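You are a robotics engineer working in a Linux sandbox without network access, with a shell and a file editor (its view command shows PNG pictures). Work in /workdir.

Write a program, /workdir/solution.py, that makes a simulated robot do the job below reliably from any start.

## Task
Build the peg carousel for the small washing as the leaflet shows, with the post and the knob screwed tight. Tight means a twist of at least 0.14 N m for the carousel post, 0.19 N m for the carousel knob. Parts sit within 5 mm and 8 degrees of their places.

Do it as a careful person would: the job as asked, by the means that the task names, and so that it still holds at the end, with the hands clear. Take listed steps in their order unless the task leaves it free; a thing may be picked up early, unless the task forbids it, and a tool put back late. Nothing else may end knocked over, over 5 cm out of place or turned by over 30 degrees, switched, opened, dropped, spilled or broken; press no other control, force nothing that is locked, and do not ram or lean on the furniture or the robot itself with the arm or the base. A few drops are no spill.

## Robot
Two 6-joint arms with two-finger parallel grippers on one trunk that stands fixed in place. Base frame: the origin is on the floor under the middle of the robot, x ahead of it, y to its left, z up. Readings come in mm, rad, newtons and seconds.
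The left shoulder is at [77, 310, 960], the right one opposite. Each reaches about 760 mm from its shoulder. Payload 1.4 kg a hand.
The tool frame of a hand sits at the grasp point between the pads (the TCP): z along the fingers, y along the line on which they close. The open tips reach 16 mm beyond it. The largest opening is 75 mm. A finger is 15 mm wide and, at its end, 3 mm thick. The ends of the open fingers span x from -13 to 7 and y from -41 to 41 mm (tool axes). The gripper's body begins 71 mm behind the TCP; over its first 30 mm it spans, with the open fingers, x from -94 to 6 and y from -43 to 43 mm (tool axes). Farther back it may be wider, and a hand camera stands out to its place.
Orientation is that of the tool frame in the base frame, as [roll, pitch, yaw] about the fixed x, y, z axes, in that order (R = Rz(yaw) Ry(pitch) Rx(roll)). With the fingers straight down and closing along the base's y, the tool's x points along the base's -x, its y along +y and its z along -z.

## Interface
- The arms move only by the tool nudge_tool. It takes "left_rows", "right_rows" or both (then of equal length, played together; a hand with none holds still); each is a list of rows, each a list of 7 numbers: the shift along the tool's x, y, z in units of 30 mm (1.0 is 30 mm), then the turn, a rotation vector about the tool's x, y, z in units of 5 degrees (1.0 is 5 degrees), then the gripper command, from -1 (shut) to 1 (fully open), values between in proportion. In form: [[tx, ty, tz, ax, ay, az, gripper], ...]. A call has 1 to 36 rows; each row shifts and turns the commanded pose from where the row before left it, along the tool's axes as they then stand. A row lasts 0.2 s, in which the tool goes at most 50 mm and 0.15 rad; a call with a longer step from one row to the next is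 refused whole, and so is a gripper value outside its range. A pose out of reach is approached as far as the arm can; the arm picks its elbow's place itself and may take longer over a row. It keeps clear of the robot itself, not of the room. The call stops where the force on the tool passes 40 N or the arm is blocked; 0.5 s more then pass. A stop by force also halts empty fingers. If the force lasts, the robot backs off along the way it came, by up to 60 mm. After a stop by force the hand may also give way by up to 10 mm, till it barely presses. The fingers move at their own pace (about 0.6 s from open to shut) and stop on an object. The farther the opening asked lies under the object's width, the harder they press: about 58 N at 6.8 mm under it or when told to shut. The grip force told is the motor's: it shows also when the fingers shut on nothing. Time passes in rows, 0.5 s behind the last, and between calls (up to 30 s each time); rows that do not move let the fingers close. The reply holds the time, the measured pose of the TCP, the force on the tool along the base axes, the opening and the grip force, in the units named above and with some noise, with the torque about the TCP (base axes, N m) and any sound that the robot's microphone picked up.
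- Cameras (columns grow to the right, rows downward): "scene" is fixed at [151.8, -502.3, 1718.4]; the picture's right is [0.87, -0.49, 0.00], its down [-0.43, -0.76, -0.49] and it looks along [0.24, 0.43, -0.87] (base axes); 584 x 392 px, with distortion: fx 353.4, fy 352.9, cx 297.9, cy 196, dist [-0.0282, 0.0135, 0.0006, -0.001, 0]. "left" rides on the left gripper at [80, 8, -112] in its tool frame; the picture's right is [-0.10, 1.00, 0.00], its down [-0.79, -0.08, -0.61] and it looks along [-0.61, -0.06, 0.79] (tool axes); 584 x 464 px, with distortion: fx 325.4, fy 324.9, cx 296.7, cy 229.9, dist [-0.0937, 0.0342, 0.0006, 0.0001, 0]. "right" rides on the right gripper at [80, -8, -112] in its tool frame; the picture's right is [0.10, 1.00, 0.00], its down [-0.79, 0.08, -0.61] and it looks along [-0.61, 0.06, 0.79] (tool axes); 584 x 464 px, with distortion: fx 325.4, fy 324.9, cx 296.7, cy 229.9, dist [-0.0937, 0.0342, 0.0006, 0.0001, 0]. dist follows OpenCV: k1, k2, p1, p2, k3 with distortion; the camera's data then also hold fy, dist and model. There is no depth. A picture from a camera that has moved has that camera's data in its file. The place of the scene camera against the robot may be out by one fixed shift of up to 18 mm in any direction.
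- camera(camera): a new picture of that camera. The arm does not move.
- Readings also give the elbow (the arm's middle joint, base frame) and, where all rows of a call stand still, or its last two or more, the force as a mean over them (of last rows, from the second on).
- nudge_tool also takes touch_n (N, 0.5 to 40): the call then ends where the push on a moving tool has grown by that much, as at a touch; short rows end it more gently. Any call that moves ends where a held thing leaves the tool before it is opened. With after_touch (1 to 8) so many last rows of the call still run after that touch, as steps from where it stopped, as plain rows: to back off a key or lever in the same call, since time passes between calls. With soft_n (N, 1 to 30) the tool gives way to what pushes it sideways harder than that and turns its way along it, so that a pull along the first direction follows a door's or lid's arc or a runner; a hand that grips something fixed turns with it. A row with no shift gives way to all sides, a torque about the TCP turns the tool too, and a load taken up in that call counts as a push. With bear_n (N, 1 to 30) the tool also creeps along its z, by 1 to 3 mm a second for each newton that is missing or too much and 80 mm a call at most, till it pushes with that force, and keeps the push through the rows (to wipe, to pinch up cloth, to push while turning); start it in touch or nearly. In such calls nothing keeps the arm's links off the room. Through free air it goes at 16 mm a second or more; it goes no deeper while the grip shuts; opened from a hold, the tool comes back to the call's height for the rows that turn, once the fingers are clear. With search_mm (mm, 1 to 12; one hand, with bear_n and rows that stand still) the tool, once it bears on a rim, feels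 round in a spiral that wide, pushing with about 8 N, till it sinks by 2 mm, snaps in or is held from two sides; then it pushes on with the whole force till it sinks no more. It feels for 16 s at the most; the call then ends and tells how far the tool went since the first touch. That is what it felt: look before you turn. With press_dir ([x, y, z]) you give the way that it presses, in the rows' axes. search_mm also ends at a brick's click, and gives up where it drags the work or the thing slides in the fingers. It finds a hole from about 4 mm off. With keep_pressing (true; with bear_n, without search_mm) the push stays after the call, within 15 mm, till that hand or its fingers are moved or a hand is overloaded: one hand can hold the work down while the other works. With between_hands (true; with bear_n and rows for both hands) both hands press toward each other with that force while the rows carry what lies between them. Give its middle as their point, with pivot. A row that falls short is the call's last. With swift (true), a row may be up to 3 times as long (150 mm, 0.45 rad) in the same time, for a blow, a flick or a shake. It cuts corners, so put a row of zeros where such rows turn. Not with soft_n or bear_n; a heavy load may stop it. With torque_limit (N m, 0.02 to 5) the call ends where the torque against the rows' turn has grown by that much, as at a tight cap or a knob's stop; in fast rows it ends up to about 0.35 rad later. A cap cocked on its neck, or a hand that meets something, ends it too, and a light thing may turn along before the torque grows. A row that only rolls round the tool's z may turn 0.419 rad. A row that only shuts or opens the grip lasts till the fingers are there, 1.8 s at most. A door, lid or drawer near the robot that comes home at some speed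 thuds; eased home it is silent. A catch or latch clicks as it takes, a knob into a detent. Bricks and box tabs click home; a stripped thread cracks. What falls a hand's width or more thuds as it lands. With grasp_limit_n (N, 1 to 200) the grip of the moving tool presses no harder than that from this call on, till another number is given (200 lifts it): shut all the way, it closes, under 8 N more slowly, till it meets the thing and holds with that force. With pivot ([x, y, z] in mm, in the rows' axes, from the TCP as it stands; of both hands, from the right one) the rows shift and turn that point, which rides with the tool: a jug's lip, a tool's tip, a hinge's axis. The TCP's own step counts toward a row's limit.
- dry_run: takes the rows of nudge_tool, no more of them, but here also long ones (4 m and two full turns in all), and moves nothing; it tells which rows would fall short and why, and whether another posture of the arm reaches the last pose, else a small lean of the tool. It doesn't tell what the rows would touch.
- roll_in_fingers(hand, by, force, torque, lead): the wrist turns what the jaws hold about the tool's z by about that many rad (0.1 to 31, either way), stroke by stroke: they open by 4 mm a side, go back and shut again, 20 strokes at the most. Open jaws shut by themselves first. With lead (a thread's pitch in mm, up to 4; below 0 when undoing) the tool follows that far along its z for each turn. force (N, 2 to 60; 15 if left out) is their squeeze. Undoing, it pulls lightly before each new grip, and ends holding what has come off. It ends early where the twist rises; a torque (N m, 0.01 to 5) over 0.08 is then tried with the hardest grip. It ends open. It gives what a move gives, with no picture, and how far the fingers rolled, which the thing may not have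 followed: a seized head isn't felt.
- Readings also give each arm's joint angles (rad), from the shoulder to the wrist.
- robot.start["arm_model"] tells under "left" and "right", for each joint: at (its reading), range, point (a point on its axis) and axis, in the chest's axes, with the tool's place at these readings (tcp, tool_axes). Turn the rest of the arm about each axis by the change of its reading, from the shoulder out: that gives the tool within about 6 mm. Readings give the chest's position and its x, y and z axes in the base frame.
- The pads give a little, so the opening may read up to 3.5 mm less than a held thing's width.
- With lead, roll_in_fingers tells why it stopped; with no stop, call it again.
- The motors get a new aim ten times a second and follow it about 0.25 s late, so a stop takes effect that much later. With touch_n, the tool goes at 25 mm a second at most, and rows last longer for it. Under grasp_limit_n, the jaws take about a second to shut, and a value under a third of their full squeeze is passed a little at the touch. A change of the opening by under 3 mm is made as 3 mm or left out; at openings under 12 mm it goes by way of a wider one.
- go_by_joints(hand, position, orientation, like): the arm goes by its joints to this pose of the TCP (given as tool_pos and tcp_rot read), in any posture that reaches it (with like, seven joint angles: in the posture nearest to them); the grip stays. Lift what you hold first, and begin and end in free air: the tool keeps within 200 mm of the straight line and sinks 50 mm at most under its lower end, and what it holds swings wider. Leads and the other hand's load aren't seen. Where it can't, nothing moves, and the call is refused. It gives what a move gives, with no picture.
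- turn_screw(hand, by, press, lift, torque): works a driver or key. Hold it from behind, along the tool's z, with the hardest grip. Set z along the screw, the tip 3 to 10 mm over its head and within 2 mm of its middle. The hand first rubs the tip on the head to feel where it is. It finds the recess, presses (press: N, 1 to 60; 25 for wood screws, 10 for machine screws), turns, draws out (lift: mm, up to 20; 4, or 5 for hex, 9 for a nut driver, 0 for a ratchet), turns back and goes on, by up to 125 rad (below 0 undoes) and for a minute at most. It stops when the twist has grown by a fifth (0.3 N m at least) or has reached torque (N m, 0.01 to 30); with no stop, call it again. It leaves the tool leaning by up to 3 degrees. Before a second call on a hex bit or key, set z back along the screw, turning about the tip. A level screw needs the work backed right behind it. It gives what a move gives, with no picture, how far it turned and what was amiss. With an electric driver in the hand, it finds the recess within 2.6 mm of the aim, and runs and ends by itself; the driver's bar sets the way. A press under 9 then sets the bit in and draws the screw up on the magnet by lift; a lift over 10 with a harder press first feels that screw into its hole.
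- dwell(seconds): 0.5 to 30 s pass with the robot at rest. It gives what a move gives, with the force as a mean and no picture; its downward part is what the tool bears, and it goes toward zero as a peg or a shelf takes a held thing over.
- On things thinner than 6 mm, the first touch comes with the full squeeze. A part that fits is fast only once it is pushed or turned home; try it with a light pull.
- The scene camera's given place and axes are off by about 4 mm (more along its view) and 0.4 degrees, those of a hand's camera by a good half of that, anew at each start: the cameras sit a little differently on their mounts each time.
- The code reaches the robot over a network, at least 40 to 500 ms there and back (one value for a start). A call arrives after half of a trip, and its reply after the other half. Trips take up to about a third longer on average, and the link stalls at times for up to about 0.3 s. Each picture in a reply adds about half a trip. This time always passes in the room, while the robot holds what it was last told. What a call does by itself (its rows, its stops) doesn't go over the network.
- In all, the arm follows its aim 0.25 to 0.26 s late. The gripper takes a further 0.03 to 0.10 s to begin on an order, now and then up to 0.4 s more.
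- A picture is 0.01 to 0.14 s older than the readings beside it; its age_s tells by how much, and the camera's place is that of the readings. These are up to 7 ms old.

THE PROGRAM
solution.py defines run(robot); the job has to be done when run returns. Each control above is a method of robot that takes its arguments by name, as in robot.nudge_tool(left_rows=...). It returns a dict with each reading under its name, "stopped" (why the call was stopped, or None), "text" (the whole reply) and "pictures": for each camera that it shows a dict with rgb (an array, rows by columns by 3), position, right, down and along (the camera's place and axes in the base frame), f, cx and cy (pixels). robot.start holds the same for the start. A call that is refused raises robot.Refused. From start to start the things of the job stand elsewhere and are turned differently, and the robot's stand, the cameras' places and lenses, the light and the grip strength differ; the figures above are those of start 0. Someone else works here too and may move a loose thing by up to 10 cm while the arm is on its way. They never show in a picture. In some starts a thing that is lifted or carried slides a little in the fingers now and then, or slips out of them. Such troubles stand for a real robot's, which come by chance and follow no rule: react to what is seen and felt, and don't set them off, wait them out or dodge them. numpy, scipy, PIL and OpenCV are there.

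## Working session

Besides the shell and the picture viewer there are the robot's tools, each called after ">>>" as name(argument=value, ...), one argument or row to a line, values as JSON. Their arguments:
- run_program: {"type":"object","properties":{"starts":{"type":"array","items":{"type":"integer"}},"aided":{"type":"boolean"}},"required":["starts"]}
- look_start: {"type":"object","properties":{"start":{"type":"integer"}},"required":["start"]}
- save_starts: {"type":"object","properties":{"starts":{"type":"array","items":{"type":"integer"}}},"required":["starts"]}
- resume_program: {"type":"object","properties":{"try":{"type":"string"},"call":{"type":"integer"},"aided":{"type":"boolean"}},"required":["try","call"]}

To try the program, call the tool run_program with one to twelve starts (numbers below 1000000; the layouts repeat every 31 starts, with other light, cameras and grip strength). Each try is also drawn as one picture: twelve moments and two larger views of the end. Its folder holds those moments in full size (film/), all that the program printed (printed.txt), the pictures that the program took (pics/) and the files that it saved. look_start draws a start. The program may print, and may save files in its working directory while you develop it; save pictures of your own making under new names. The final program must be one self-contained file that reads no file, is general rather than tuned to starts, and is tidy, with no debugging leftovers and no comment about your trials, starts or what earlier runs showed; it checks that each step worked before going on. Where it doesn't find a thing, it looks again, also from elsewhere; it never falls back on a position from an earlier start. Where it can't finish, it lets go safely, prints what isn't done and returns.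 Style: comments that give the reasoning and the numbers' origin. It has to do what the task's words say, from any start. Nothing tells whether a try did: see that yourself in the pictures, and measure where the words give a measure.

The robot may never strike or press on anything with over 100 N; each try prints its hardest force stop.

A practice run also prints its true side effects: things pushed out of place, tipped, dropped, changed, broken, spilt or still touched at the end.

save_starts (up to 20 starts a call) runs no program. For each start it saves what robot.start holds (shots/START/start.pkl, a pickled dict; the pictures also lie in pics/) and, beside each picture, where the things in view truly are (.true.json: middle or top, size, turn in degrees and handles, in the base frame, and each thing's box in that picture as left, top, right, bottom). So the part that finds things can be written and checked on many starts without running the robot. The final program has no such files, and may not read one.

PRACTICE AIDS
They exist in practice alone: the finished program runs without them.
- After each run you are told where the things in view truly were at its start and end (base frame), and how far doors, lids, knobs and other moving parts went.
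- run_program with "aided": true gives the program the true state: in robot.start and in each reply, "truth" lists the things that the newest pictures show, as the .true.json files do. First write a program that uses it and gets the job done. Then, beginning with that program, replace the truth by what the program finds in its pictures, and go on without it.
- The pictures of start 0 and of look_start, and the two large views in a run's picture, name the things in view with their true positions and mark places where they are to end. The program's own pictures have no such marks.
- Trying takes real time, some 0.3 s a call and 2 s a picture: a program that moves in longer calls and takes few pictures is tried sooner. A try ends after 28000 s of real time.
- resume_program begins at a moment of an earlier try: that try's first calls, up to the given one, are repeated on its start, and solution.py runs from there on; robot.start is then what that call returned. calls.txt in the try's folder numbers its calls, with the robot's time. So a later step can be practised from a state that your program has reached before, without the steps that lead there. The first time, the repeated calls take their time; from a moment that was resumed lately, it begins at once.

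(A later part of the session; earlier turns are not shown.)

```bash
cd /workdir/dev; rm -rf src_037; cp -r src src_037; cat /workdir/solution.py; awk -F'[][ ]' '$2>=700 && $2<=709' /tmp/mock/13.txt | cut -c1-120 | head -5
```

```text
import sys; sys.path.insert(0,'/workdir/dev')
from hz import *
def run(robot): full(robot)
[700 1219s] piece 2092.0 0.0 [0, 0, 0.05] [1.1, -0.3, 0.4]
[701 1220s] piece 2112.0 0.0 [0, 0, 0.05] [1.1, -0.3, 0.4]
[702 1222s] piece 2132.0 0.0 [0, 0, 0.05] [1.1, -0.3, 0.4]
[703 1223s] piece 2152.0 0.0 [0, 0, 0.05] [1.1, -0.3, 0.4]
[704 1224s] piece 2172.0 0.02 [0, 0, np.float64(0.07)] [1.1, -0.3, 0.4]
```

>>> run_program(
  starts=[10,14,30,11,15,16,17,18],
  aided=true,
)

```text
start 10: the program ran to its end; ended at 1783 s after 1057 calls; force stops 0; side effects: none; picture: runs/037_start10/film.png
truly, at the start (base frame, mm): carousel foot middle [530.0, 133.0, 771.0], turned -45.0 degrees; drip dish middle [522.0, -113.0, 772.0], turned -88.0 degrees; carousel hub middle [330.0, -229.0, 785.0], turned -88.0 degrees; carousel arm middle [311.0, 492.0, 778.0], turned -97.0 degrees; hanging peg middle [298.0, -67.0, 793.0], turned -88.0 degrees; carousel arm middle [355.0, 487.0, 778.0], turned -97.0 degrees; hanging peg middle [301.0, -129.0, 793.0], turned -88.0 degrees; carousel arm middle [399.0, 482.0, 778.0], turned -97.0 degrees; hanging peg middle [360.0, -64.0, 793.0], turned -88.0 degrees; carousel arm middle [442.0, 476.0, 778.0], turned -97.0 degrees; hanging peg middle [363.0, -126.0, 793.0], turned -88.0 degrees; carousel arm middle [486.0, 471.0, 778.0], turned -97.0 degrees; hanging peg middle [422.0, -62.0, 793.0], turned -88.0 degrees; carousel arm middle [530.0, 466.0, 778.0], turned -97.0 degrees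; hanging peg middle [425.0, -124.0, 793.0], turned -88.0 degrees; clamp disc middle [445.0, -224.0, 768.0], turned -88.0 degrees
truly, at the end (base frame, mm): carousel foot middle [316.0, 187.0, 771.0], turned -26.0 degrees; drip dish middle [315.0, 187.0, 786.0], turned -150.0 degrees; carousel hub middle [316.0, 187.0, 953.0], turned 58.0 degrees; carousel arm middle [353.0, 109.0, 950.0], turned -66.0 degrees; hanging peg middle [388.0, 306.0, 947.0], turned -121.0 degrees; carousel arm middle [403.0, 185.0, 949.0], turned -1.0 degrees; hanging peg middle [375.0, 61.0, 948.0], turned -65.0 degrees; carousel arm middle [271.0, 113.0, 950.0], turned -121.0 degrees; hanging peg middle [244.0, 68.0, 948.0], turned -122.0 degrees; carousel arm middle [229.0, 189.0, 949.0], turned 179.0 degrees; hanging peg middle [456.0, 184.0, 947.0], turned 0.0 degrees; carousel arm middle [361.0, 260.0, 949.0], turned 59.0 degrees; hanging peg middle [176.0, 190.0, 947.0], turned 179.0 degrees; carousel arm middle [274.0, 263.0, 949.0], turned 119.0 degrees; hanging peg middle [249.0, 309.0, 947.0], turned -61.0 degrees; clamp disc middle [315.0, 187.0, 975.0], turned -111.0 degrees
The post is tight at 0.36 N m.
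The knob is tight at 0.27 N m.
fitting the peg: the peg sits turned in the fingers
The carousel is built.
2734s real, 1783s robot, fitted 17

start 14: the program ran to its end; ended at 1505 s after 373 calls; force stops 0; side effects: none; picture: runs/037_start14/film.png
truly, at the start (base frame, mm): carousel foot middle [476.0, 285.0, 771.0], turned 168.0 degrees; drip dish middle [587.0, 32.0, 772.0], turned -88.0 degrees; carousel hub middle [394.0, -82.0, 785.0], turned -88.0 degrees; carousel arm middle [359.0, 625.0, 778.0], turned -95.0 degrees; hanging peg middle [364.0, 80.0, 793.0], turned -88.0 degrees; carousel arm middle [403.0, 621.0, 778.0], turned -95.0 degrees; hanging peg middle [366.0, 19.0, 793.0], turned -88.0 degrees; carousel arm middle [447.0, 617.0, 778.0], turned -95.0 degrees; hanging peg middle [426.0, 82.0, 793.0], turned -88.0 degrees; carousel arm middle [491.0, 613.0, 778.0], turned -95.0 degrees; hanging peg middle [428.0, 20.0, 793.0], turned -88.0 degrees; carousel arm middle [535.0, 609.0, 778.0], turned -95.0 degrees; hanging peg middle [488.0, 84.0, 793.0], turned -88.0 degrees; carousel arm middle [579.0, 605.0, 778.0], turned -95.0 degrees; hanging peg middle [469.0, 46.0, 793.0], turned 137.0 degrees; clamp disc middle [508.0, -78.0, 768.0], turned -88.0 degrees
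truly, at the end (base frame, mm): carousel foot middle [396.0, 330.0, 771.0], turned 159.0 degrees; drip dish middle [599.0, -455.0, 767.0], turned -119.0 degrees; carousel hub middle [447.0, -430.0, 781.0], turned -133.0 degrees; carousel arm middle [359.0, 625.0, 778.0], turned -95.0 degrees; hanging peg middle [496.0, -229.0, 805.0], turned -132.0 degrees; carousel arm middle [403.0, 621.0, 778.0], turned -95.0 degrees; hanging peg middle [453.0, -276.0, 802.0], turned -133.0 degrees; carousel arm middle [447.0, 617.0, 778.0], turned -95.0 degrees; hanging peg middle [541.0, -269.0, 802.0], turned -132.0 degrees; carousel arm middle [491.0, 613.0, 778.0], turned -95.0 degrees; hanging peg middle [500.0, -317.0, 799.0], turned -133.0 degrees; carousel arm middle [535.0, 609.0, 778.0], turned -95.0 degrees; hanging peg middle [588.0, -313.0, 799.0], turned -132.0 degrees; carousel arm middle [579.0, 605.0, 778.0], turned -95.0 degrees; hanging peg middle [567.0, -345.0, 773.0], turned 12.0 degrees; clamp disc middle [507.0, -487.0, 760.0], turned -125.0 degrees
fitting the dish: the dish isn't where it was
fitting the dish: the dish isn't where it was
fitting the dish: the dish isn't where it was
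fitting the dish: no dish is to be found where a hand can take it
fitting the dish: no dish is to be found where a hand can take it
fitting the dish: no dish is to be found where a hand can take it
EXC prog.Trouble: cap
Not done: fitting the dish and all after it.
2130s real, 1505s robot, fitted 0

start 30: the program ran to its end; ended at 790 s after 459 calls; force stops 0; side effects: none; picture: runs/037_start30/film.png
truly, at the start (base frame, mm): carousel foot middle [411.0, 207.0, 771.0], turned 16.0 degrees; drip dish middle [530.0, -77.0, 772.0], turned -92.0 degrees; carousel hub middle [329.0, -178.0, 785.0], turned -92.0 degrees; carousel arm middle [298.0, 489.0, 778.0], turned -89.0 degrees; hanging peg middle [310.0, -14.0, 793.0], turned -92.0 degrees; carousel arm middle [342.0, 490.0, 778.0], turned -89.0 degrees; hanging peg middle [308.0, -76.0, 793.0], turned -92.0 degrees; carousel arm middle [386.0, 491.0, 778.0], turned -89.0 degrees; hanging peg middle [372.0, -16.0, 793.0], turned -92.0 degrees; carousel arm middle [425.0, 563.0, 768.0], turned -90.0 degrees; hanging peg middle [370.0, -78.0, 793.0], turned -92.0 degrees; carousel arm middle [474.0, 493.0, 778.0], turned -89.0 degrees; hanging peg middle [434.0, -19.0, 793.0], turned -92.0 degrees; carousel arm middle [518.0, 494.0, 778.0], turned -89.0 degrees; hanging peg middle [432.0, -81.0, 793.0], turned -92.0 degrees; clamp disc middle [444.0, -182.0, 768.0], turned -92.0 degrees
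truly, at the end (base frame, mm): carousel foot middle [460.0, 234.0, 771.0], turned 27.0 degrees; drip dish middle [461.0, 234.0, 786.0], turned -97.0 degrees; carousel hub middle [460.0, 234.0, 953.0], turned -81.0 degrees; carousel arm middle [380.0, 265.0, 946.0], turned 159.0 degrees; hanging peg middle [310.0, -14.0, 793.0], turned -92.0 degrees; carousel arm middle [342.0, 490.0, 778.0], turned -89.0 degrees; hanging peg middle [308.0, -76.0, 793.0], turned -92.0 degrees; carousel arm middle [386.0, 491.0, 778.0], turned -89.0 degrees; hanging peg middle [372.0, -16.0, 793.0], turned -92.0 degrees; carousel arm middle [427.0, 561.0, 768.0], turned -88.0 degrees; hanging peg middle [370.0, -78.0, 793.0], turned -92.0 degrees; carousel arm middle [474.0, 493.0, 778.0], turned -89.0 degrees; hanging peg middle [434.0, -19.0, 793.0], turned -92.0 degrees; carousel arm middle [518.0, 494.0, 778.0], turned -89.0 degrees; hanging peg middle [432.0, -81.0, 793.0], turned -92.0 degrees; clamp disc middle [444.0, -182.0, 768.0], turned -92.0 degrees
placing the foot: the foot isn't where it was
The post is tight at 0.33 N m.
fitting the arm: the arm sits so in the fingers that it can't be brought in
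fitting the arm: the arm sits so in the fingers that it can't be brought in
fitting the arm: the arm sits so in the fingers that it can't be brought in
fitting the arm: the arm sits so in the fingers that it can't be brought in
fitting the arm: the arm sits so in the fingers that it can't be brought in
EXC prog.Trouble: cap
Not done: fitting the arm and all after it.
1218s real, 790s robot, fitted 4

start 11: the program ran to its end; ended at 1759 s after 1081 calls; force stops 0; side effects: none; picture: runs/037_start11/film.png
truly, at the start (base frame, mm): carousel foot middle [564.0, 205.0, 771.0], turned 35.0 degrees; drip dish middle [594.0, -56.0, 772.0], turned -94.0 degrees; carousel hub middle [390.0, -150.0, 785.0], turned -94.0 degrees; carousel arm middle [356.0, 551.0, 778.0], turned -99.0 degrees; hanging peg middle [377.0, 15.0, 793.0], turned -94.0 degrees; carousel arm middle [399.0, 544.0, 778.0], turned -99.0 degrees; hanging peg middle [372.0, -47.0, 793.0], turned -94.0 degrees; carousel arm middle [443.0, 537.0, 778.0], turned -99.0 degrees; hanging peg middle [438.0, 10.0, 793.0], turned -94.0 degrees; carousel arm middle [486.0, 530.0, 778.0], turned -99.0 degrees; hanging peg middle [434.0, -52.0, 793.0], turned -94.0 degrees; carousel arm middle [530.0, 523.0, 778.0], turned -99.0 degrees; hanging peg middle [500.0, 6.0, 793.0], turned -94.0 degrees; carousel arm middle [573.0, 516.0, 778.0], turned -99.0 degrees; hanging peg middle [496.0, -56.0, 793.0], turned -94.0 degrees; clamp disc middle [505.0, -158.0, 768.0], turned -94.0 degrees
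truly, at the end (base frame, mm): carousel foot middle [385.0, 245.0, 771.0], turned 31.0 degrees; drip dish middle [385.0, 244.0, 786.0], turned -110.0 degrees; carousel hub middle [384.0, 245.0, 953.0], turned 152.0 degrees; carousel arm middle [457.0, 291.0, 949.0], turned 32.0 degrees; hanging peg middle [390.0, 106.0, 947.0], turned -87.0 degrees; carousel arm middle [461.0, 205.0, 949.0], turned -27.0 degrees; hanging peg middle [262.0, 313.0, 947.0], turned -30.0 degrees; carousel arm middle [380.0, 331.0, 949.0], turned 93.0 degrees; carousel arm middle [387.0, 159.0, 949.0], turned -88.0 degrees; hanging peg middle [266.0, 172.0, 947.0], turned -149.0 degrees; carousel arm middle [310.0, 200.0, 949.0], turned -149.0 degrees; hanging peg middle [507.0, 181.0, 947.0], turned -24.0 degrees; carousel arm middle [308.0, 287.0, 949.0], turned 151.0 degrees; hanging peg middle [502.0, 320.0, 947.0], turned 32.0 degrees; clamp disc middle [384.0, 245.0, 974.0], turned -94.0 degrees; carousel post middle [385.0, 245.0, 884.0], turned 177.0 degrees
The post is tight at 0.23 N m.
The knob is tight at 0.30 N m.
The carousel is built.
2930s real, 1759s robot, fitted 17

start 15: the program ran to its end; ended at 1128 s after 477 calls; force stops 0; side effects: none; picture: runs/037_start15/film.png
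truly, at the start (base frame, mm): carousel foot middle [480.0, 76.0, 771.0], turned 172.0 degrees; drip dish middle [533.0, -177.0, 772.0], turned -94.0 degrees; carousel hub middle [329.0, -271.0, 785.0], turned -94.0 degrees; carousel arm middle [307.0, 359.0, 778.0], turned -86.0 degrees; hanging peg middle [315.0, -107.0, 793.0], turned -94.0 degrees; carousel arm middle [351.0, 362.0, 778.0], turned -86.0 degrees; hanging peg middle [311.0, -169.0, 793.0], turned -94.0 degrees; carousel arm middle [395.0, 366.0, 778.0], turned -86.0 degrees; hanging peg middle [376.0, -111.0, 793.0], turned -94.0 degrees; carousel arm middle [438.0, 369.0, 778.0], turned -86.0 degrees; hanging peg middle [372.0, -173.0, 793.0], turned -94.0 degrees; carousel arm middle [482.0, 372.0, 778.0], turned -86.0 degrees; hanging peg middle [438.0, -115.0, 793.0], turned -94.0 degrees; carousel arm middle [526.0, 375.0, 778.0], turned -86.0 degrees; hanging peg middle [434.0, -177.0, 793.0], turned -94.0 degrees; clamp disc middle [444.0, -279.0, 768.0], turned -94.0 degrees
truly, at the end (base frame, mm): carousel foot middle [343.0, 107.0, 771.0], turned 163.0 degrees; drip dish middle [344.0, 107.0, 786.0], turned -68.0 degrees; carousel arm middle [307.0, 359.0, 778.0], turned -86.0 degrees; hanging peg middle [289.0, -88.0, 793.0], turned -82.0 degrees; carousel arm middle [283.0, 169.0, 947.0], turned 135.0 degrees; hanging peg middle [297.0, -149.0, 793.0], turned -82.0 degrees; carousel arm middle [395.0, 366.0, 778.0], turned -86.0 degrees; carousel arm middle [438.0, 369.0, 778.0], turned -86.0 degrees; carousel arm middle [260.0, 85.0, 947.0], turned -165.0 degrees; carousel arm middle [526.0, 375.0, 778.0], turned -86.0 degrees; clamp disc middle [449.0, -231.0, 768.0], turned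 -82.0 degrees; carousel knob middle [576.0, 384.0, 771.0], turned -86.0 degrees; carousel arm tray middle [441.0, 374.0, 768.0], turned -86.0 degrees; carousel peg tray middle [426.0, -165.0, 778.0], turned -82.0 degrees
fitting the post: the post can't be lined up
The post is tight at 0.31 N m.
fitting the arm: the arm isn't where it was
fitting the arm: the arm isn't where it was
fitting the arm: the arm isn't where it was
fitting the arm: the arm isn't where it was
fitting the arm: the arm isn't where it was
EXC prog.Trouble: cap
Not done: fitting the arm and all after it.
1641s real, 1128s robot, fitted 5

start 16: the program ran to its end; ended at 1767 s after 1049 calls; force stops 0; side effects: none; picture: runs/037_start16/film.png
truly, at the start (base frame, mm): carousel foot middle [561.0, 277.0, 771.0], turned -60.0 degrees; drip dish middle [582.0, -12.0, 772.0], turned -87.0 degrees; carousel hub middle [390.0, -128.0, 785.0], turned -87.0 degrees; carousel arm middle [352.0, 591.0, 778.0], turned -94.0 degrees; hanging peg middle [357.0, 33.0, 793.0], turned -87.0 degrees; carousel arm middle [396.0, 588.0, 778.0], turned -94.0 degrees; hanging peg middle [360.0, -29.0, 793.0], turned -87.0 degrees; carousel arm middle [440.0, 585.0, 778.0], turned -94.0 degrees; hanging peg middle [419.0, 36.0, 793.0], turned -87.0 degrees; carousel arm middle [484.0, 582.0, 778.0], turned -94.0 degrees; hanging peg middle [422.0, -26.0, 793.0], turned -87.0 degrees; carousel arm middle [528.0, 579.0, 778.0], turned -94.0 degrees; hanging peg middle [481.0, 39.0, 793.0], turned -87.0 degrees; carousel arm middle [572.0, 576.0, 778.0], turned -94.0 degrees; hanging peg middle [460.0, -19.0, 793.0], turned -165.0 degrees; clamp disc middle [505.0, -123.0, 768.0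], turned -87.0 degrees
truly, at the end (base frame, mm): carousel foot middle [371.0, 276.0, 771.0], turned -64.0 degrees; drip dish middle [371.0, 276.0, 786.0], turned -94.0 degrees; carousel hub middle [371.0, 276.0, 953.0], turned 133.0 degrees; carousel arm middle [430.0, 213.0, 950.0], turned -47.0 degrees; hanging peg middle [329.0, 143.0, 948.0], turned -108.0 degrees; carousel arm middle [456.0, 296.0, 950.0], turned 13.0 degrees; hanging peg middle [466.0, 174.0, 948.0], turned -47.0 degrees; carousel arm middle [345.0, 194.0, 950.0], turned -108.0 degrees; hanging peg middle [277.0, 379.0, 947.0], turned -48.0 degrees; carousel arm middle [397.0, 359.0, 950.0], turned 74.0 degrees; hanging peg middle [507.0, 308.0, 948.0], turned 13.0 degrees; carousel arm middle [313.0, 340.0, 949.0], turned 133.0 degrees; hanging peg middle [235.0, 247.0, 947.0], turned -167.0 degrees; carousel arm middle [287.0, 258.0, 949.0], turned -168.0 degrees; hanging peg middle [412.0, 410.0, 948.0], turned -106.0 degrees; clamp disc middle [371.0, 276.0, 975.0], turned -87.0 degrees
The post is tight at 0.30 N m.
The knob is tight at 0.34 N m.
The carousel is built.
2741s real, 1766s robot, fitted 17

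start 17: the program ran to its end; ended at 1675 s after 1070 calls; force stops 0; side effects: none; picture: runs/037_start17/film.png
truly, at the start (base frame, mm): carousel foot middle [578.0, 191.0, 771.0], turned 85.0 degrees; drip dish middle [584.0, -73.0, 772.0], turned -85.0 degrees; carousel hub middle [396.0, -197.0, 785.0], turned -85.0 degrees; carousel arm middle [356.0, 472.0, 778.0], turned -93.0 degrees; hanging peg middle [358.0, -37.0, 793.0], turned -85.0 degrees; carousel arm middle [400.0, 470.0, 778.0], turned -93.0 degrees; hanging peg middle [363.0, -98.0, 793.0], turned -85.0 degrees; carousel arm middle [444.0, 467.0, 778.0], turned -93.0 degrees; hanging peg middle [420.0, -31.0, 793.0], turned -85.0 degrees; carousel arm middle [488.0, 465.0, 778.0], turned -93.0 degrees; hanging peg middle [425.0, -93.0, 793.0], turned -85.0 degrees; carousel arm middle [532.0, 463.0, 778.0], turned -93.0 degrees; hanging peg middle [482.0, -26.0, 793.0], turned -85.0 degrees; carousel arm middle [576.0, 461.0, 778.0], turned -93.0 degrees; hanging peg middle [487.0, -88.0, 793.0], turned -85.0 degrees; clamp disc middle [511.0, -188.0, 768.0], turned -85.0 degrees
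truly, at the end (base frame, mm): carousel foot middle [397.0, 208.0, 771.0], turned 86.0 degrees; drip dish middle [397.0, 208.0, 786.0], turned -122.0 degrees; carousel hub middle [397.0, 209.0, 953.0], turned 141.0 degrees; carousel arm middle [477.0, 241.0, 949.0], turned 22.0 degrees; hanging peg middle [288.0, 297.0, 947.0], turned -38.0 degrees; carousel arm middle [464.0, 154.0, 949.0], turned -39.0 degrees; hanging peg middle [505.0, 120.0, 947.0], turned -39.0 degrees; carousel arm middle [410.0, 295.0, 949.0], turned 81.0 degrees; hanging peg middle [374.0, 71.0, 947.0], turned -99.0 degrees; carousel arm middle [383.0, 123.0, 949.0], turned -99.0 degrees; hanging peg middle [526.0, 260.0, 947.0], turned 22.0 degrees; carousel arm middle [316.0, 178.0, 949.0], turned -159.0 degrees; hanging peg middle [418.0, 347.0, 947.0], turned -100.0 degrees; carousel arm middle [329.0, 263.0, 949.0], turned 141.0 degrees; hanging peg middle [266.0, 159.0, 947.0], turned 22.0 degrees; clamp disc middle [397.0, 209.0, 974.0], turned -71.0 degrees
The post is tight at 0.42 N m.
fitting the arm: the arm isn't where it was
The knob is tight at 0.29 N m.
The carousel is built.
2773s real, 1675s robot, fitted 17

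start 18: the program ran to its end; ended at 1794 s after 1054 calls; force stops 0; side effects: none; picture: runs/037_start18/film.png
truly, at the start (base frame, mm): carousel foot middle [523.0, 212.0, 771.0], turned -36.0 degrees; drip dish middle [577.0, -87.0, 772.0], turned -91.0 degrees; carousel hub middle [377.0, -190.0, 785.0], turned -91.0 degrees; carousel arm middle [350.0, 466.0, 778.0], turned -84.0 degrees; hanging peg middle [356.0, -27.0, 793.0], turned -91.0 degrees; carousel arm middle [394.0, 471.0, 778.0], turned -84.0 degrees; hanging peg middle [355.0, -89.0, 793.0], turned -91.0 degrees; carousel arm middle [438.0, 476.0, 778.0], turned -84.0 degrees; hanging peg middle [418.0, -28.0, 793.0], turned -91.0 degrees; carousel arm middle [481.0, 480.0, 778.0], turned -84.0 degrees; hanging peg middle [417.0, -90.0, 793.0], turned -91.0 degrees; carousel arm middle [525.0, 485.0, 778.0], turned -84.0 degrees; hanging peg middle [480.0, -30.0, 793.0], turned -91.0 degrees; carousel arm middle [569.0, 490.0, 778.0], turned -84.0 degrees; hanging peg middle [479.0, -92.0, 793.0], turned -91.0 degrees; clamp disc middle [492.0, -193.0, 768.0], turned -91.0 degrees
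truly, at the end (base frame, mm): carousel foot middle [371.0, 231.0, 771.0], turned -38.0 degrees; drip dish middle [372.0, 230.0, 786.0], turned -132.0 degrees; carousel hub middle [371.0, 230.0, 953.0], turned 165.0 degrees; carousel arm middle [432.0, 291.0, 949.0], turned 45.0 degrees; hanging peg middle [272.0, 132.0, 947.0], turned -135.0 degrees; carousel arm middle [454.0, 205.0, 949.0], turned -18.0 degrees; hanging peg middle [403.0, 95.0, 947.0], turned -76.0 degrees; carousel arm middle [392.0, 146.0, 949.0], turned -77.0 degrees; hanging peg middle [332.0, 363.0, 947.0], turned -74.0 degrees; carousel arm middle [310.0, 169.0, 949.0], turned -135.0 degrees; hanging peg middle [504.0, 190.0, 947.0], turned -17.0 degrees; carousel arm middle [347.0, 313.0, 949.0], turned 107.0 degrees; hanging peg middle [470.0, 328.0, 947.0], turned 46.0 degrees; carousel arm middle [287.0, 252.0, 949.0], turned 166.0 degrees; hanging peg middle [236.0, 264.0, 947.0], turned -14.0 degrees; clamp disc middle [370.0, 230.0, 974.0], turned -98.0 degrees
The post is tight at 0.35 N m.
The knob is tight at 0.30 N m.
fitting the peg: the peg sits turned in the fingers
The carousel is built.
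2877s real, 1794s robot, fitted 17
```

```bash
cd /workdir/dev; ls; wc -l src/*.py; ls /workdir/runs | tail -20
```

```text
__pycache__
b0.pkl
b1.pkl
b2.pkl
build.py
bundle.py
bundle2.py
cmp.sh
dl.py
e1.py
e40.py
e41.py
e42.py
e43.py
e44.py
ed.py
errfit.py
ex.py
feas.py
feas2.py
final.py
fing.py
fing2.py
fitgeo.py
geo.py
hz.py
kin.py
lg.sh
mock.py
ov.py
prog.py
q.py
rp.py
sheet.py
side.py
src
src_026
src_028
src_029
src_032
src_033
src_035
src_036
src_037
st.py
t1.py
t10.py
t11.py
t12.py
t13.py
t14.py
t15.py
t16.py
t17.py
t18.py
t19.py
t2.py
t20.py
t21.py
t22.py
t23.py
t24.py
t25.py
t26.py
t27.py
t28.py
t3.py
t30.py
t31.py
t32.py
t33.py
t4.py
t5.py
t6.py
t7.py
t8.py
t9.py
util.py
vis.py
vw.sh
win.sh
x1.py
x1a.py
   204 src/a_geometry.py
   255 src/b_shapes.py
   250 src/c_picture.py
   417 src/d_world.py
   202 src/e_finder.py
   320 src/f_hands.py
   486 src/g_moves.py
   532 src/h_job.py
  2666 total
035_start29
035_start3
035_start7
035_start8
036_start10
036_start14
036_start19
036_start23
036_start30
036_start34
036_start38
036_start60
037_start10
037_start11
037_start14
037_start15
037_start16
037_start17
037_start18
037_start30
```

```bash
cd /workdir/runs/037_start14; ls; grep -v "plan \|find \|TEXT" log.txt | cut -c1-220 | head -90
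```

```text
calls.txt
ck_00.pkl
ck_00f.pkl
ck_end.pkl
film
film.png
log.txt
look000.png
look001.png
look002.png
look003.png
look004.png
look005.png
look006.png
look007.png
look008.png
look009.png
look010.png
look011.png
look012.png
look013.png
look014.png
look015.png
look016.png
look017.png
look018.png
look019.png
look020.png
look021.png
look022.png
look023.png
look024.png
look025.png
look026.png
look027.png
look028.png
look029.png
look030.png
look031.png
look032.png
look033.png
look034.png
look035.png
look036.png
look037.png
look038.png
look039.png
look040.png
look041.png
look042.png
look043.png
look044.png
look045.png
look046.png
look047.png
look048.png
look049.png
look050.png
look051.png
look052.png
look053.png
look054.png
look055.png
look056.png
look057.png
look058.png
look059.png
look060.png
look061.png
look062.png
look063.png
look064.png
look065.png
look066.png
look067.png
look068.png
look069.png
look070.png
look071.png
look072.png
look073.png
look074.png
look075.png
look076.png
look077.png
look078.png
look079.png
look080.png
look081.png
look082.png
look083.png
look084.png
look085.png
look086.png
look087.png
look088.png
look089.png
look090.png
look091.png
look092.png
look093.png
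look094.png
look095.png
look096.png
look097.png
look098.png
look099.png
look100.png
look101.png
look102.png
look103.png
look104.png
look105.png
look106.png
look107.png
look108.png
look109.png
look110.png
look111.png
look112.png
look113.png
look114.png
look115.png
look116.png
look117.png
look118.png
look119.png
look120.png
look121.png
look122.png
look123.png
look124.png
look125.png
look126.png
look127.png
look128.png
look129.png
look130.png
look131.png
look132.png
look133.png
look134.png
look135.png
look136.png
look137.png
look138.png
look139.png
look140.png
look141.png
look142.png
look143.png
look144.png
look145.png
look146.png
look147.png
look148.png
look149.png
look150.png
look151.png
look152.png
look153.png
look154.png
look155.png
look156.png
look157.png
look158.png
look159.png
look160.png
look161.png
look162.png
look163.png
look164.png
look165.png
look166.png
look167.png
look168.png
look169.png
look170.png
look171.png
look172.png
look173.png
look174.png
looks.pkl
pics
printed.txt
prog_used.py
solution.py
tape.pkl
[3 5s] look 0 right fing 0.93/2.7
[3 5s] missing ['dish', 'arm', 'knob', 'peg', 'disc', 'foot', 'post', 'arm tray', 'peg tray'] [[616.  38. 763.]
 [618.  34. 763.]
 [531.  65. 771.]
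 [449.  22. 809.]
 [381.  19. 809.]
 [233. 188. 771.]
 [526. -78. 763.]
 [500. 289. 773.]]
[5 16s] look 1 right fing 0.92/0.0
[5 16s] missing ['arm', 'knob', 'peg', 'disc', 'post', 'arm tray', 'peg tray'] [[476.  45. 809.]
 [373.  85. 809.]
 [478.  48. 771.]
 [373.  84. 809.]]
[7 22s] look 2 right fing 0.91/0.1 dish 0.70/1.9 hub 0.90/10.2 peg 0.64/1.3
[7 22s] missing ['arm', 'knob', 'peg', 'post', 'arm tray', 'peg tray'] [[377.  21. 809.]
 [438.  83. 809.]
 [375.  80. 809.]
 [375.  80. 809.]]
[9 28s] look 3 right fing 0.81/0.0 hub 0.79/1.9 dish 0.66/0.5 disc 0.71/1.0
[9 28s] missing ['arm', 'knob', 'peg', 'post', 'arm tray', 'peg tray'] [[438.  85. 809.]
 [377.  19. 809.]
 [375.  82. 809.]
 [438.  85. 809.]
 [375.  82. 809.]]
[11 33s] look 4 right fing 0.86/0.0 dish 0.68/1.2 disc 0.70/1.6 hub 0.74/0.5 peg 0.55/0.2
[11 33s] tray peg tray [374.12 115.11] 91.4 4 5 0.59
[11 33s] tray peg tray [501.62  -9.8 ] -88.6 4 8 0.68
[11 33s] look 5 right fing 0.86/0.0 dish 0.68/0.8 disc 0.70/1.3 hub 0.74/0.3 peg 0.77/0.6 peg 0.80/0.3 peg 0.78/0.3
[11 33s] look 6 right fing 0.86/0.0 dish 0.68/0.7 disc 0.70/1.0 hub 0.73/0.2 peg 0.77/0.1 peg 0.80/0.1 peg 0.78/0.2
[11 33s] missing ['arm', 'knob', 'peg', 'post', 'arm tray'] [[438.  84. 809.]
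 [376.  80. 809.]
 [438.  84. 809.]
 [265. 120. 771.]]
[13 42s] look 7 right fing 0.88/0.0 disc 0.78/2.4 peg 0.82/0.5
[13 42s] missing ['arm', 'knob', 'peg', 'post', 'arm tray'] [[437.  86. 809.]
 [256. 234. 771.]]
[17 52s] look 8 right fing 0.90/0.0 foot 0.81/6.7 peg 0.69/0.7
[17 52s] missing ['arm', 'knob', 'post', 'arm tray'] [[447. 113. 772.]
 [432. 112. 772.]]
[19 59s] look 9 right fing 0.82/0.0 dish 0.75/3.1 foot 0.83/1.1 disc 0.89/0.5 peg t 0.77/0.9 peg 0.77/0.4 peg 0.82/0.2 peg 0.75/0.2 peg 0.80/0.2 peg 0.78/0.1 peg 0.58/0.1
[19 59s] missing ['arm', 'knob', 'post', 'arm tray'] []
[21 66s] look 10 right fing 0.93/0.0 dish 0.69/2.0 hub 0.82/0.8 foot 0.84/1.0 disc 0.74/0.3 peg 0.73/0.3 peg 0.79/0.2 peg 0.72/0.1 peg 0.77/0.1 peg 0.73/0.3
[21 66s] missing ['arm', 'knob', 'arm tray'] []
[24 79s] look 11 left fing 0.85/4.1 dish 0.71/27.1 foot 0.76/5.4 peg t 0.88/1.4 peg 0.89/0.3 post 0.10/2.9 peg 0.81/0.3
[24 79s] missing ['arm', 'knob', 'arm tray'] []
[26 84s] look 12 left fing 0.92/0.2 foot 0.92/2.3
[26 84s] missing ['arm', 'knob', 'arm tray'] [[508. 633. 789.]
 [504. 615. 789.]
 [504. 615. 789.]
 [530. 551. 789.]
 [523. 550. 789.]
 [604. 562. 774.]
 [754. 396. 774.]]
[28 96s] look 13 left fing 0.78/0.0 arm 0.87/3.8 arm 0.78/0.3
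[28 96s] tray arm tray [506.56 619.99] -95.56 6 7 0.78
[28 96s] look 14 left fing 0.78/0.0 arm 0.85/0.1 arm 0.87/0.2 arm 0.90/0.2 arm 0.85/0.2 arm t 0.77/1.4 arm 0.76/0.1 knob 0.89/0.0
[28 96s] missing [] []
[28 96s] SURVEY hub:10 dish:10 peg:11 peg:10 foot:12 peg:10 disc:10 peg:10 peg:11 peg tray peg:11 post(89) leaflet arm:13 arm:13 arm:13 arm:13 arm:13 arm:13 knob arm tray
[28 96s] CHECKPOINT 00f 28
[28 96s] ===== placing the foot
[30 108s] look 15 left fing 0.94/0.0 hub 0.82/3.9 dish 0.76/1.1 disc 0.89/0.1 peg t 0.83/0.5 peg 0.85(c0.5)/0.1 peg 0.84(c0.3)/0.2 peg 0.87(c0.5)/0.1 peg 0.82/0.1
[30 108s] turn [0.87 0.87 0.66 0.65 0.67 0.71 0.83 0.88 0.89 0.65 0.68 0.71]
[32 115s] look 16 right fing 0.85/0.0 hub 0.28/9.9 dish 0.74(c0.6)/4.3 disc 0.76/1.1 foot 0.87/1.2 peg t 0.59/2.5 peg 0.79/1.0 post 0.30(c0.4)/8.5 peg 0.77/0.2 peg 0.60/1.0
[32 115s] turn [1.51 1.53 1.34 1.35 1.26 1.44 1.5  1.57 1.55 1.25 1.25 1.06]
[34 118s] look 17 left fing 0.94/0.0 hub 0.22(c0.5)/2.9 dish 0.79/1.8 disc 0.81/0.4 peg t 0.72/0.3 peg 0.79/0.1 peg 0.84/0.6 peg 0.83(c0.4)/0.2 peg 0.85(c0.5)/0.1
[34 118s] turn [2.05 2.22 1.98 1.98 1.81 2.28 2.35 2.17 2.18 1.85 1.85 1.6 ]
[36 124s] look 18 right fing 0.88/0.0 hub 0.29/7.0 dish 0.66/7.2 disc 0.76/1.2 foot 0.70/1.8 peg t 0.58/1.5 post 0.22(c0.3)/7.4 peg 0.86/0.9 peg 0.70/0.1
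[36 124s] turn [2.74 2.93 2.57 2.75 2.59 3.14 3.23 3.03 2.88 2.64 2.64 2.39]
[36 124s] foot [488.37 285.75] [407.07 331.82] 488.84 540.24 104
[39 150s] look 19 left foot 0.83/1.2 dish 0.79/0.4 post 0.16/1.1
[42 154s] arrive left [-2. 54. 65. 66.  0.  2.] [-1.  1.  1. -1.  1. -1.] [ 0.02  0.16 -0.21  0.45  0.12  0.19] miss [ 1.3 -0.4  0.1]
[43 154s] look 20 left foot 0.83/1.1 dish 0.75/1.6 post 0.21/1.4
[52 164s] look 21 left foot 0.84/2.3 dish 0.76/0.9 arm 0.89/0.5 post 0.21/5.6 arm t 0.58/0.2 knob 0.55/0.2 peg t 0.88/0.2
[52 164s] CHECKPOINT 00 52
[52 164s] ===== fitting the dish
[54 169s] look 22 right fing 0.91/0.0 hub 0.24/3.7 dish 0.76/3.7 disc 0.71/0.7 foot 0.79/2.1 peg t 0.75/0.1 post 0.32/1.0 peg 0.81/0.4 peg 0.70/0.1 peg 0.66/0.1 peg 0.74/0.1 peg 0.75/0.2 peg 0.85/0.1
[54 169s] missing ['post'] []
[58 185s] look 23 left fing 0.96/0.0 dish 0.88/3.7 disc 0.85/1.2 hub 0.92/0.4 peg t 0.77/0.3 peg 0.90/0.1 peg 0.83/0.2 peg 0.85/0.0 post 0.16(c0.0)/2.0
[58 185s] missing ['post'] [[ 836.   82.  766.]
 [ 568. -120.  772.]
 [ 953.  318.  766.]
 [ 962.  284.  766.]
 [ 992.  323.  766.]]
[60 191s] look 24 left fing 0.96/0.0
[60 191s] missing ['post'] [[1001.  332.  766.]
 [ 975.  154.  766.]]
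[62 198s] look 25 left fing 0.88/0.0 dish 0.88/2.1 foot 0.84/1.3 disc 0.98/0.5 peg t 0.71/0.2 peg 0.85/0.3 post 0.65(c0.0)/1.7 peg 0.69/0.0
[62 198s] missing ['post'] [[921. 103. 766.]
 [813. 100. 766.]]
```

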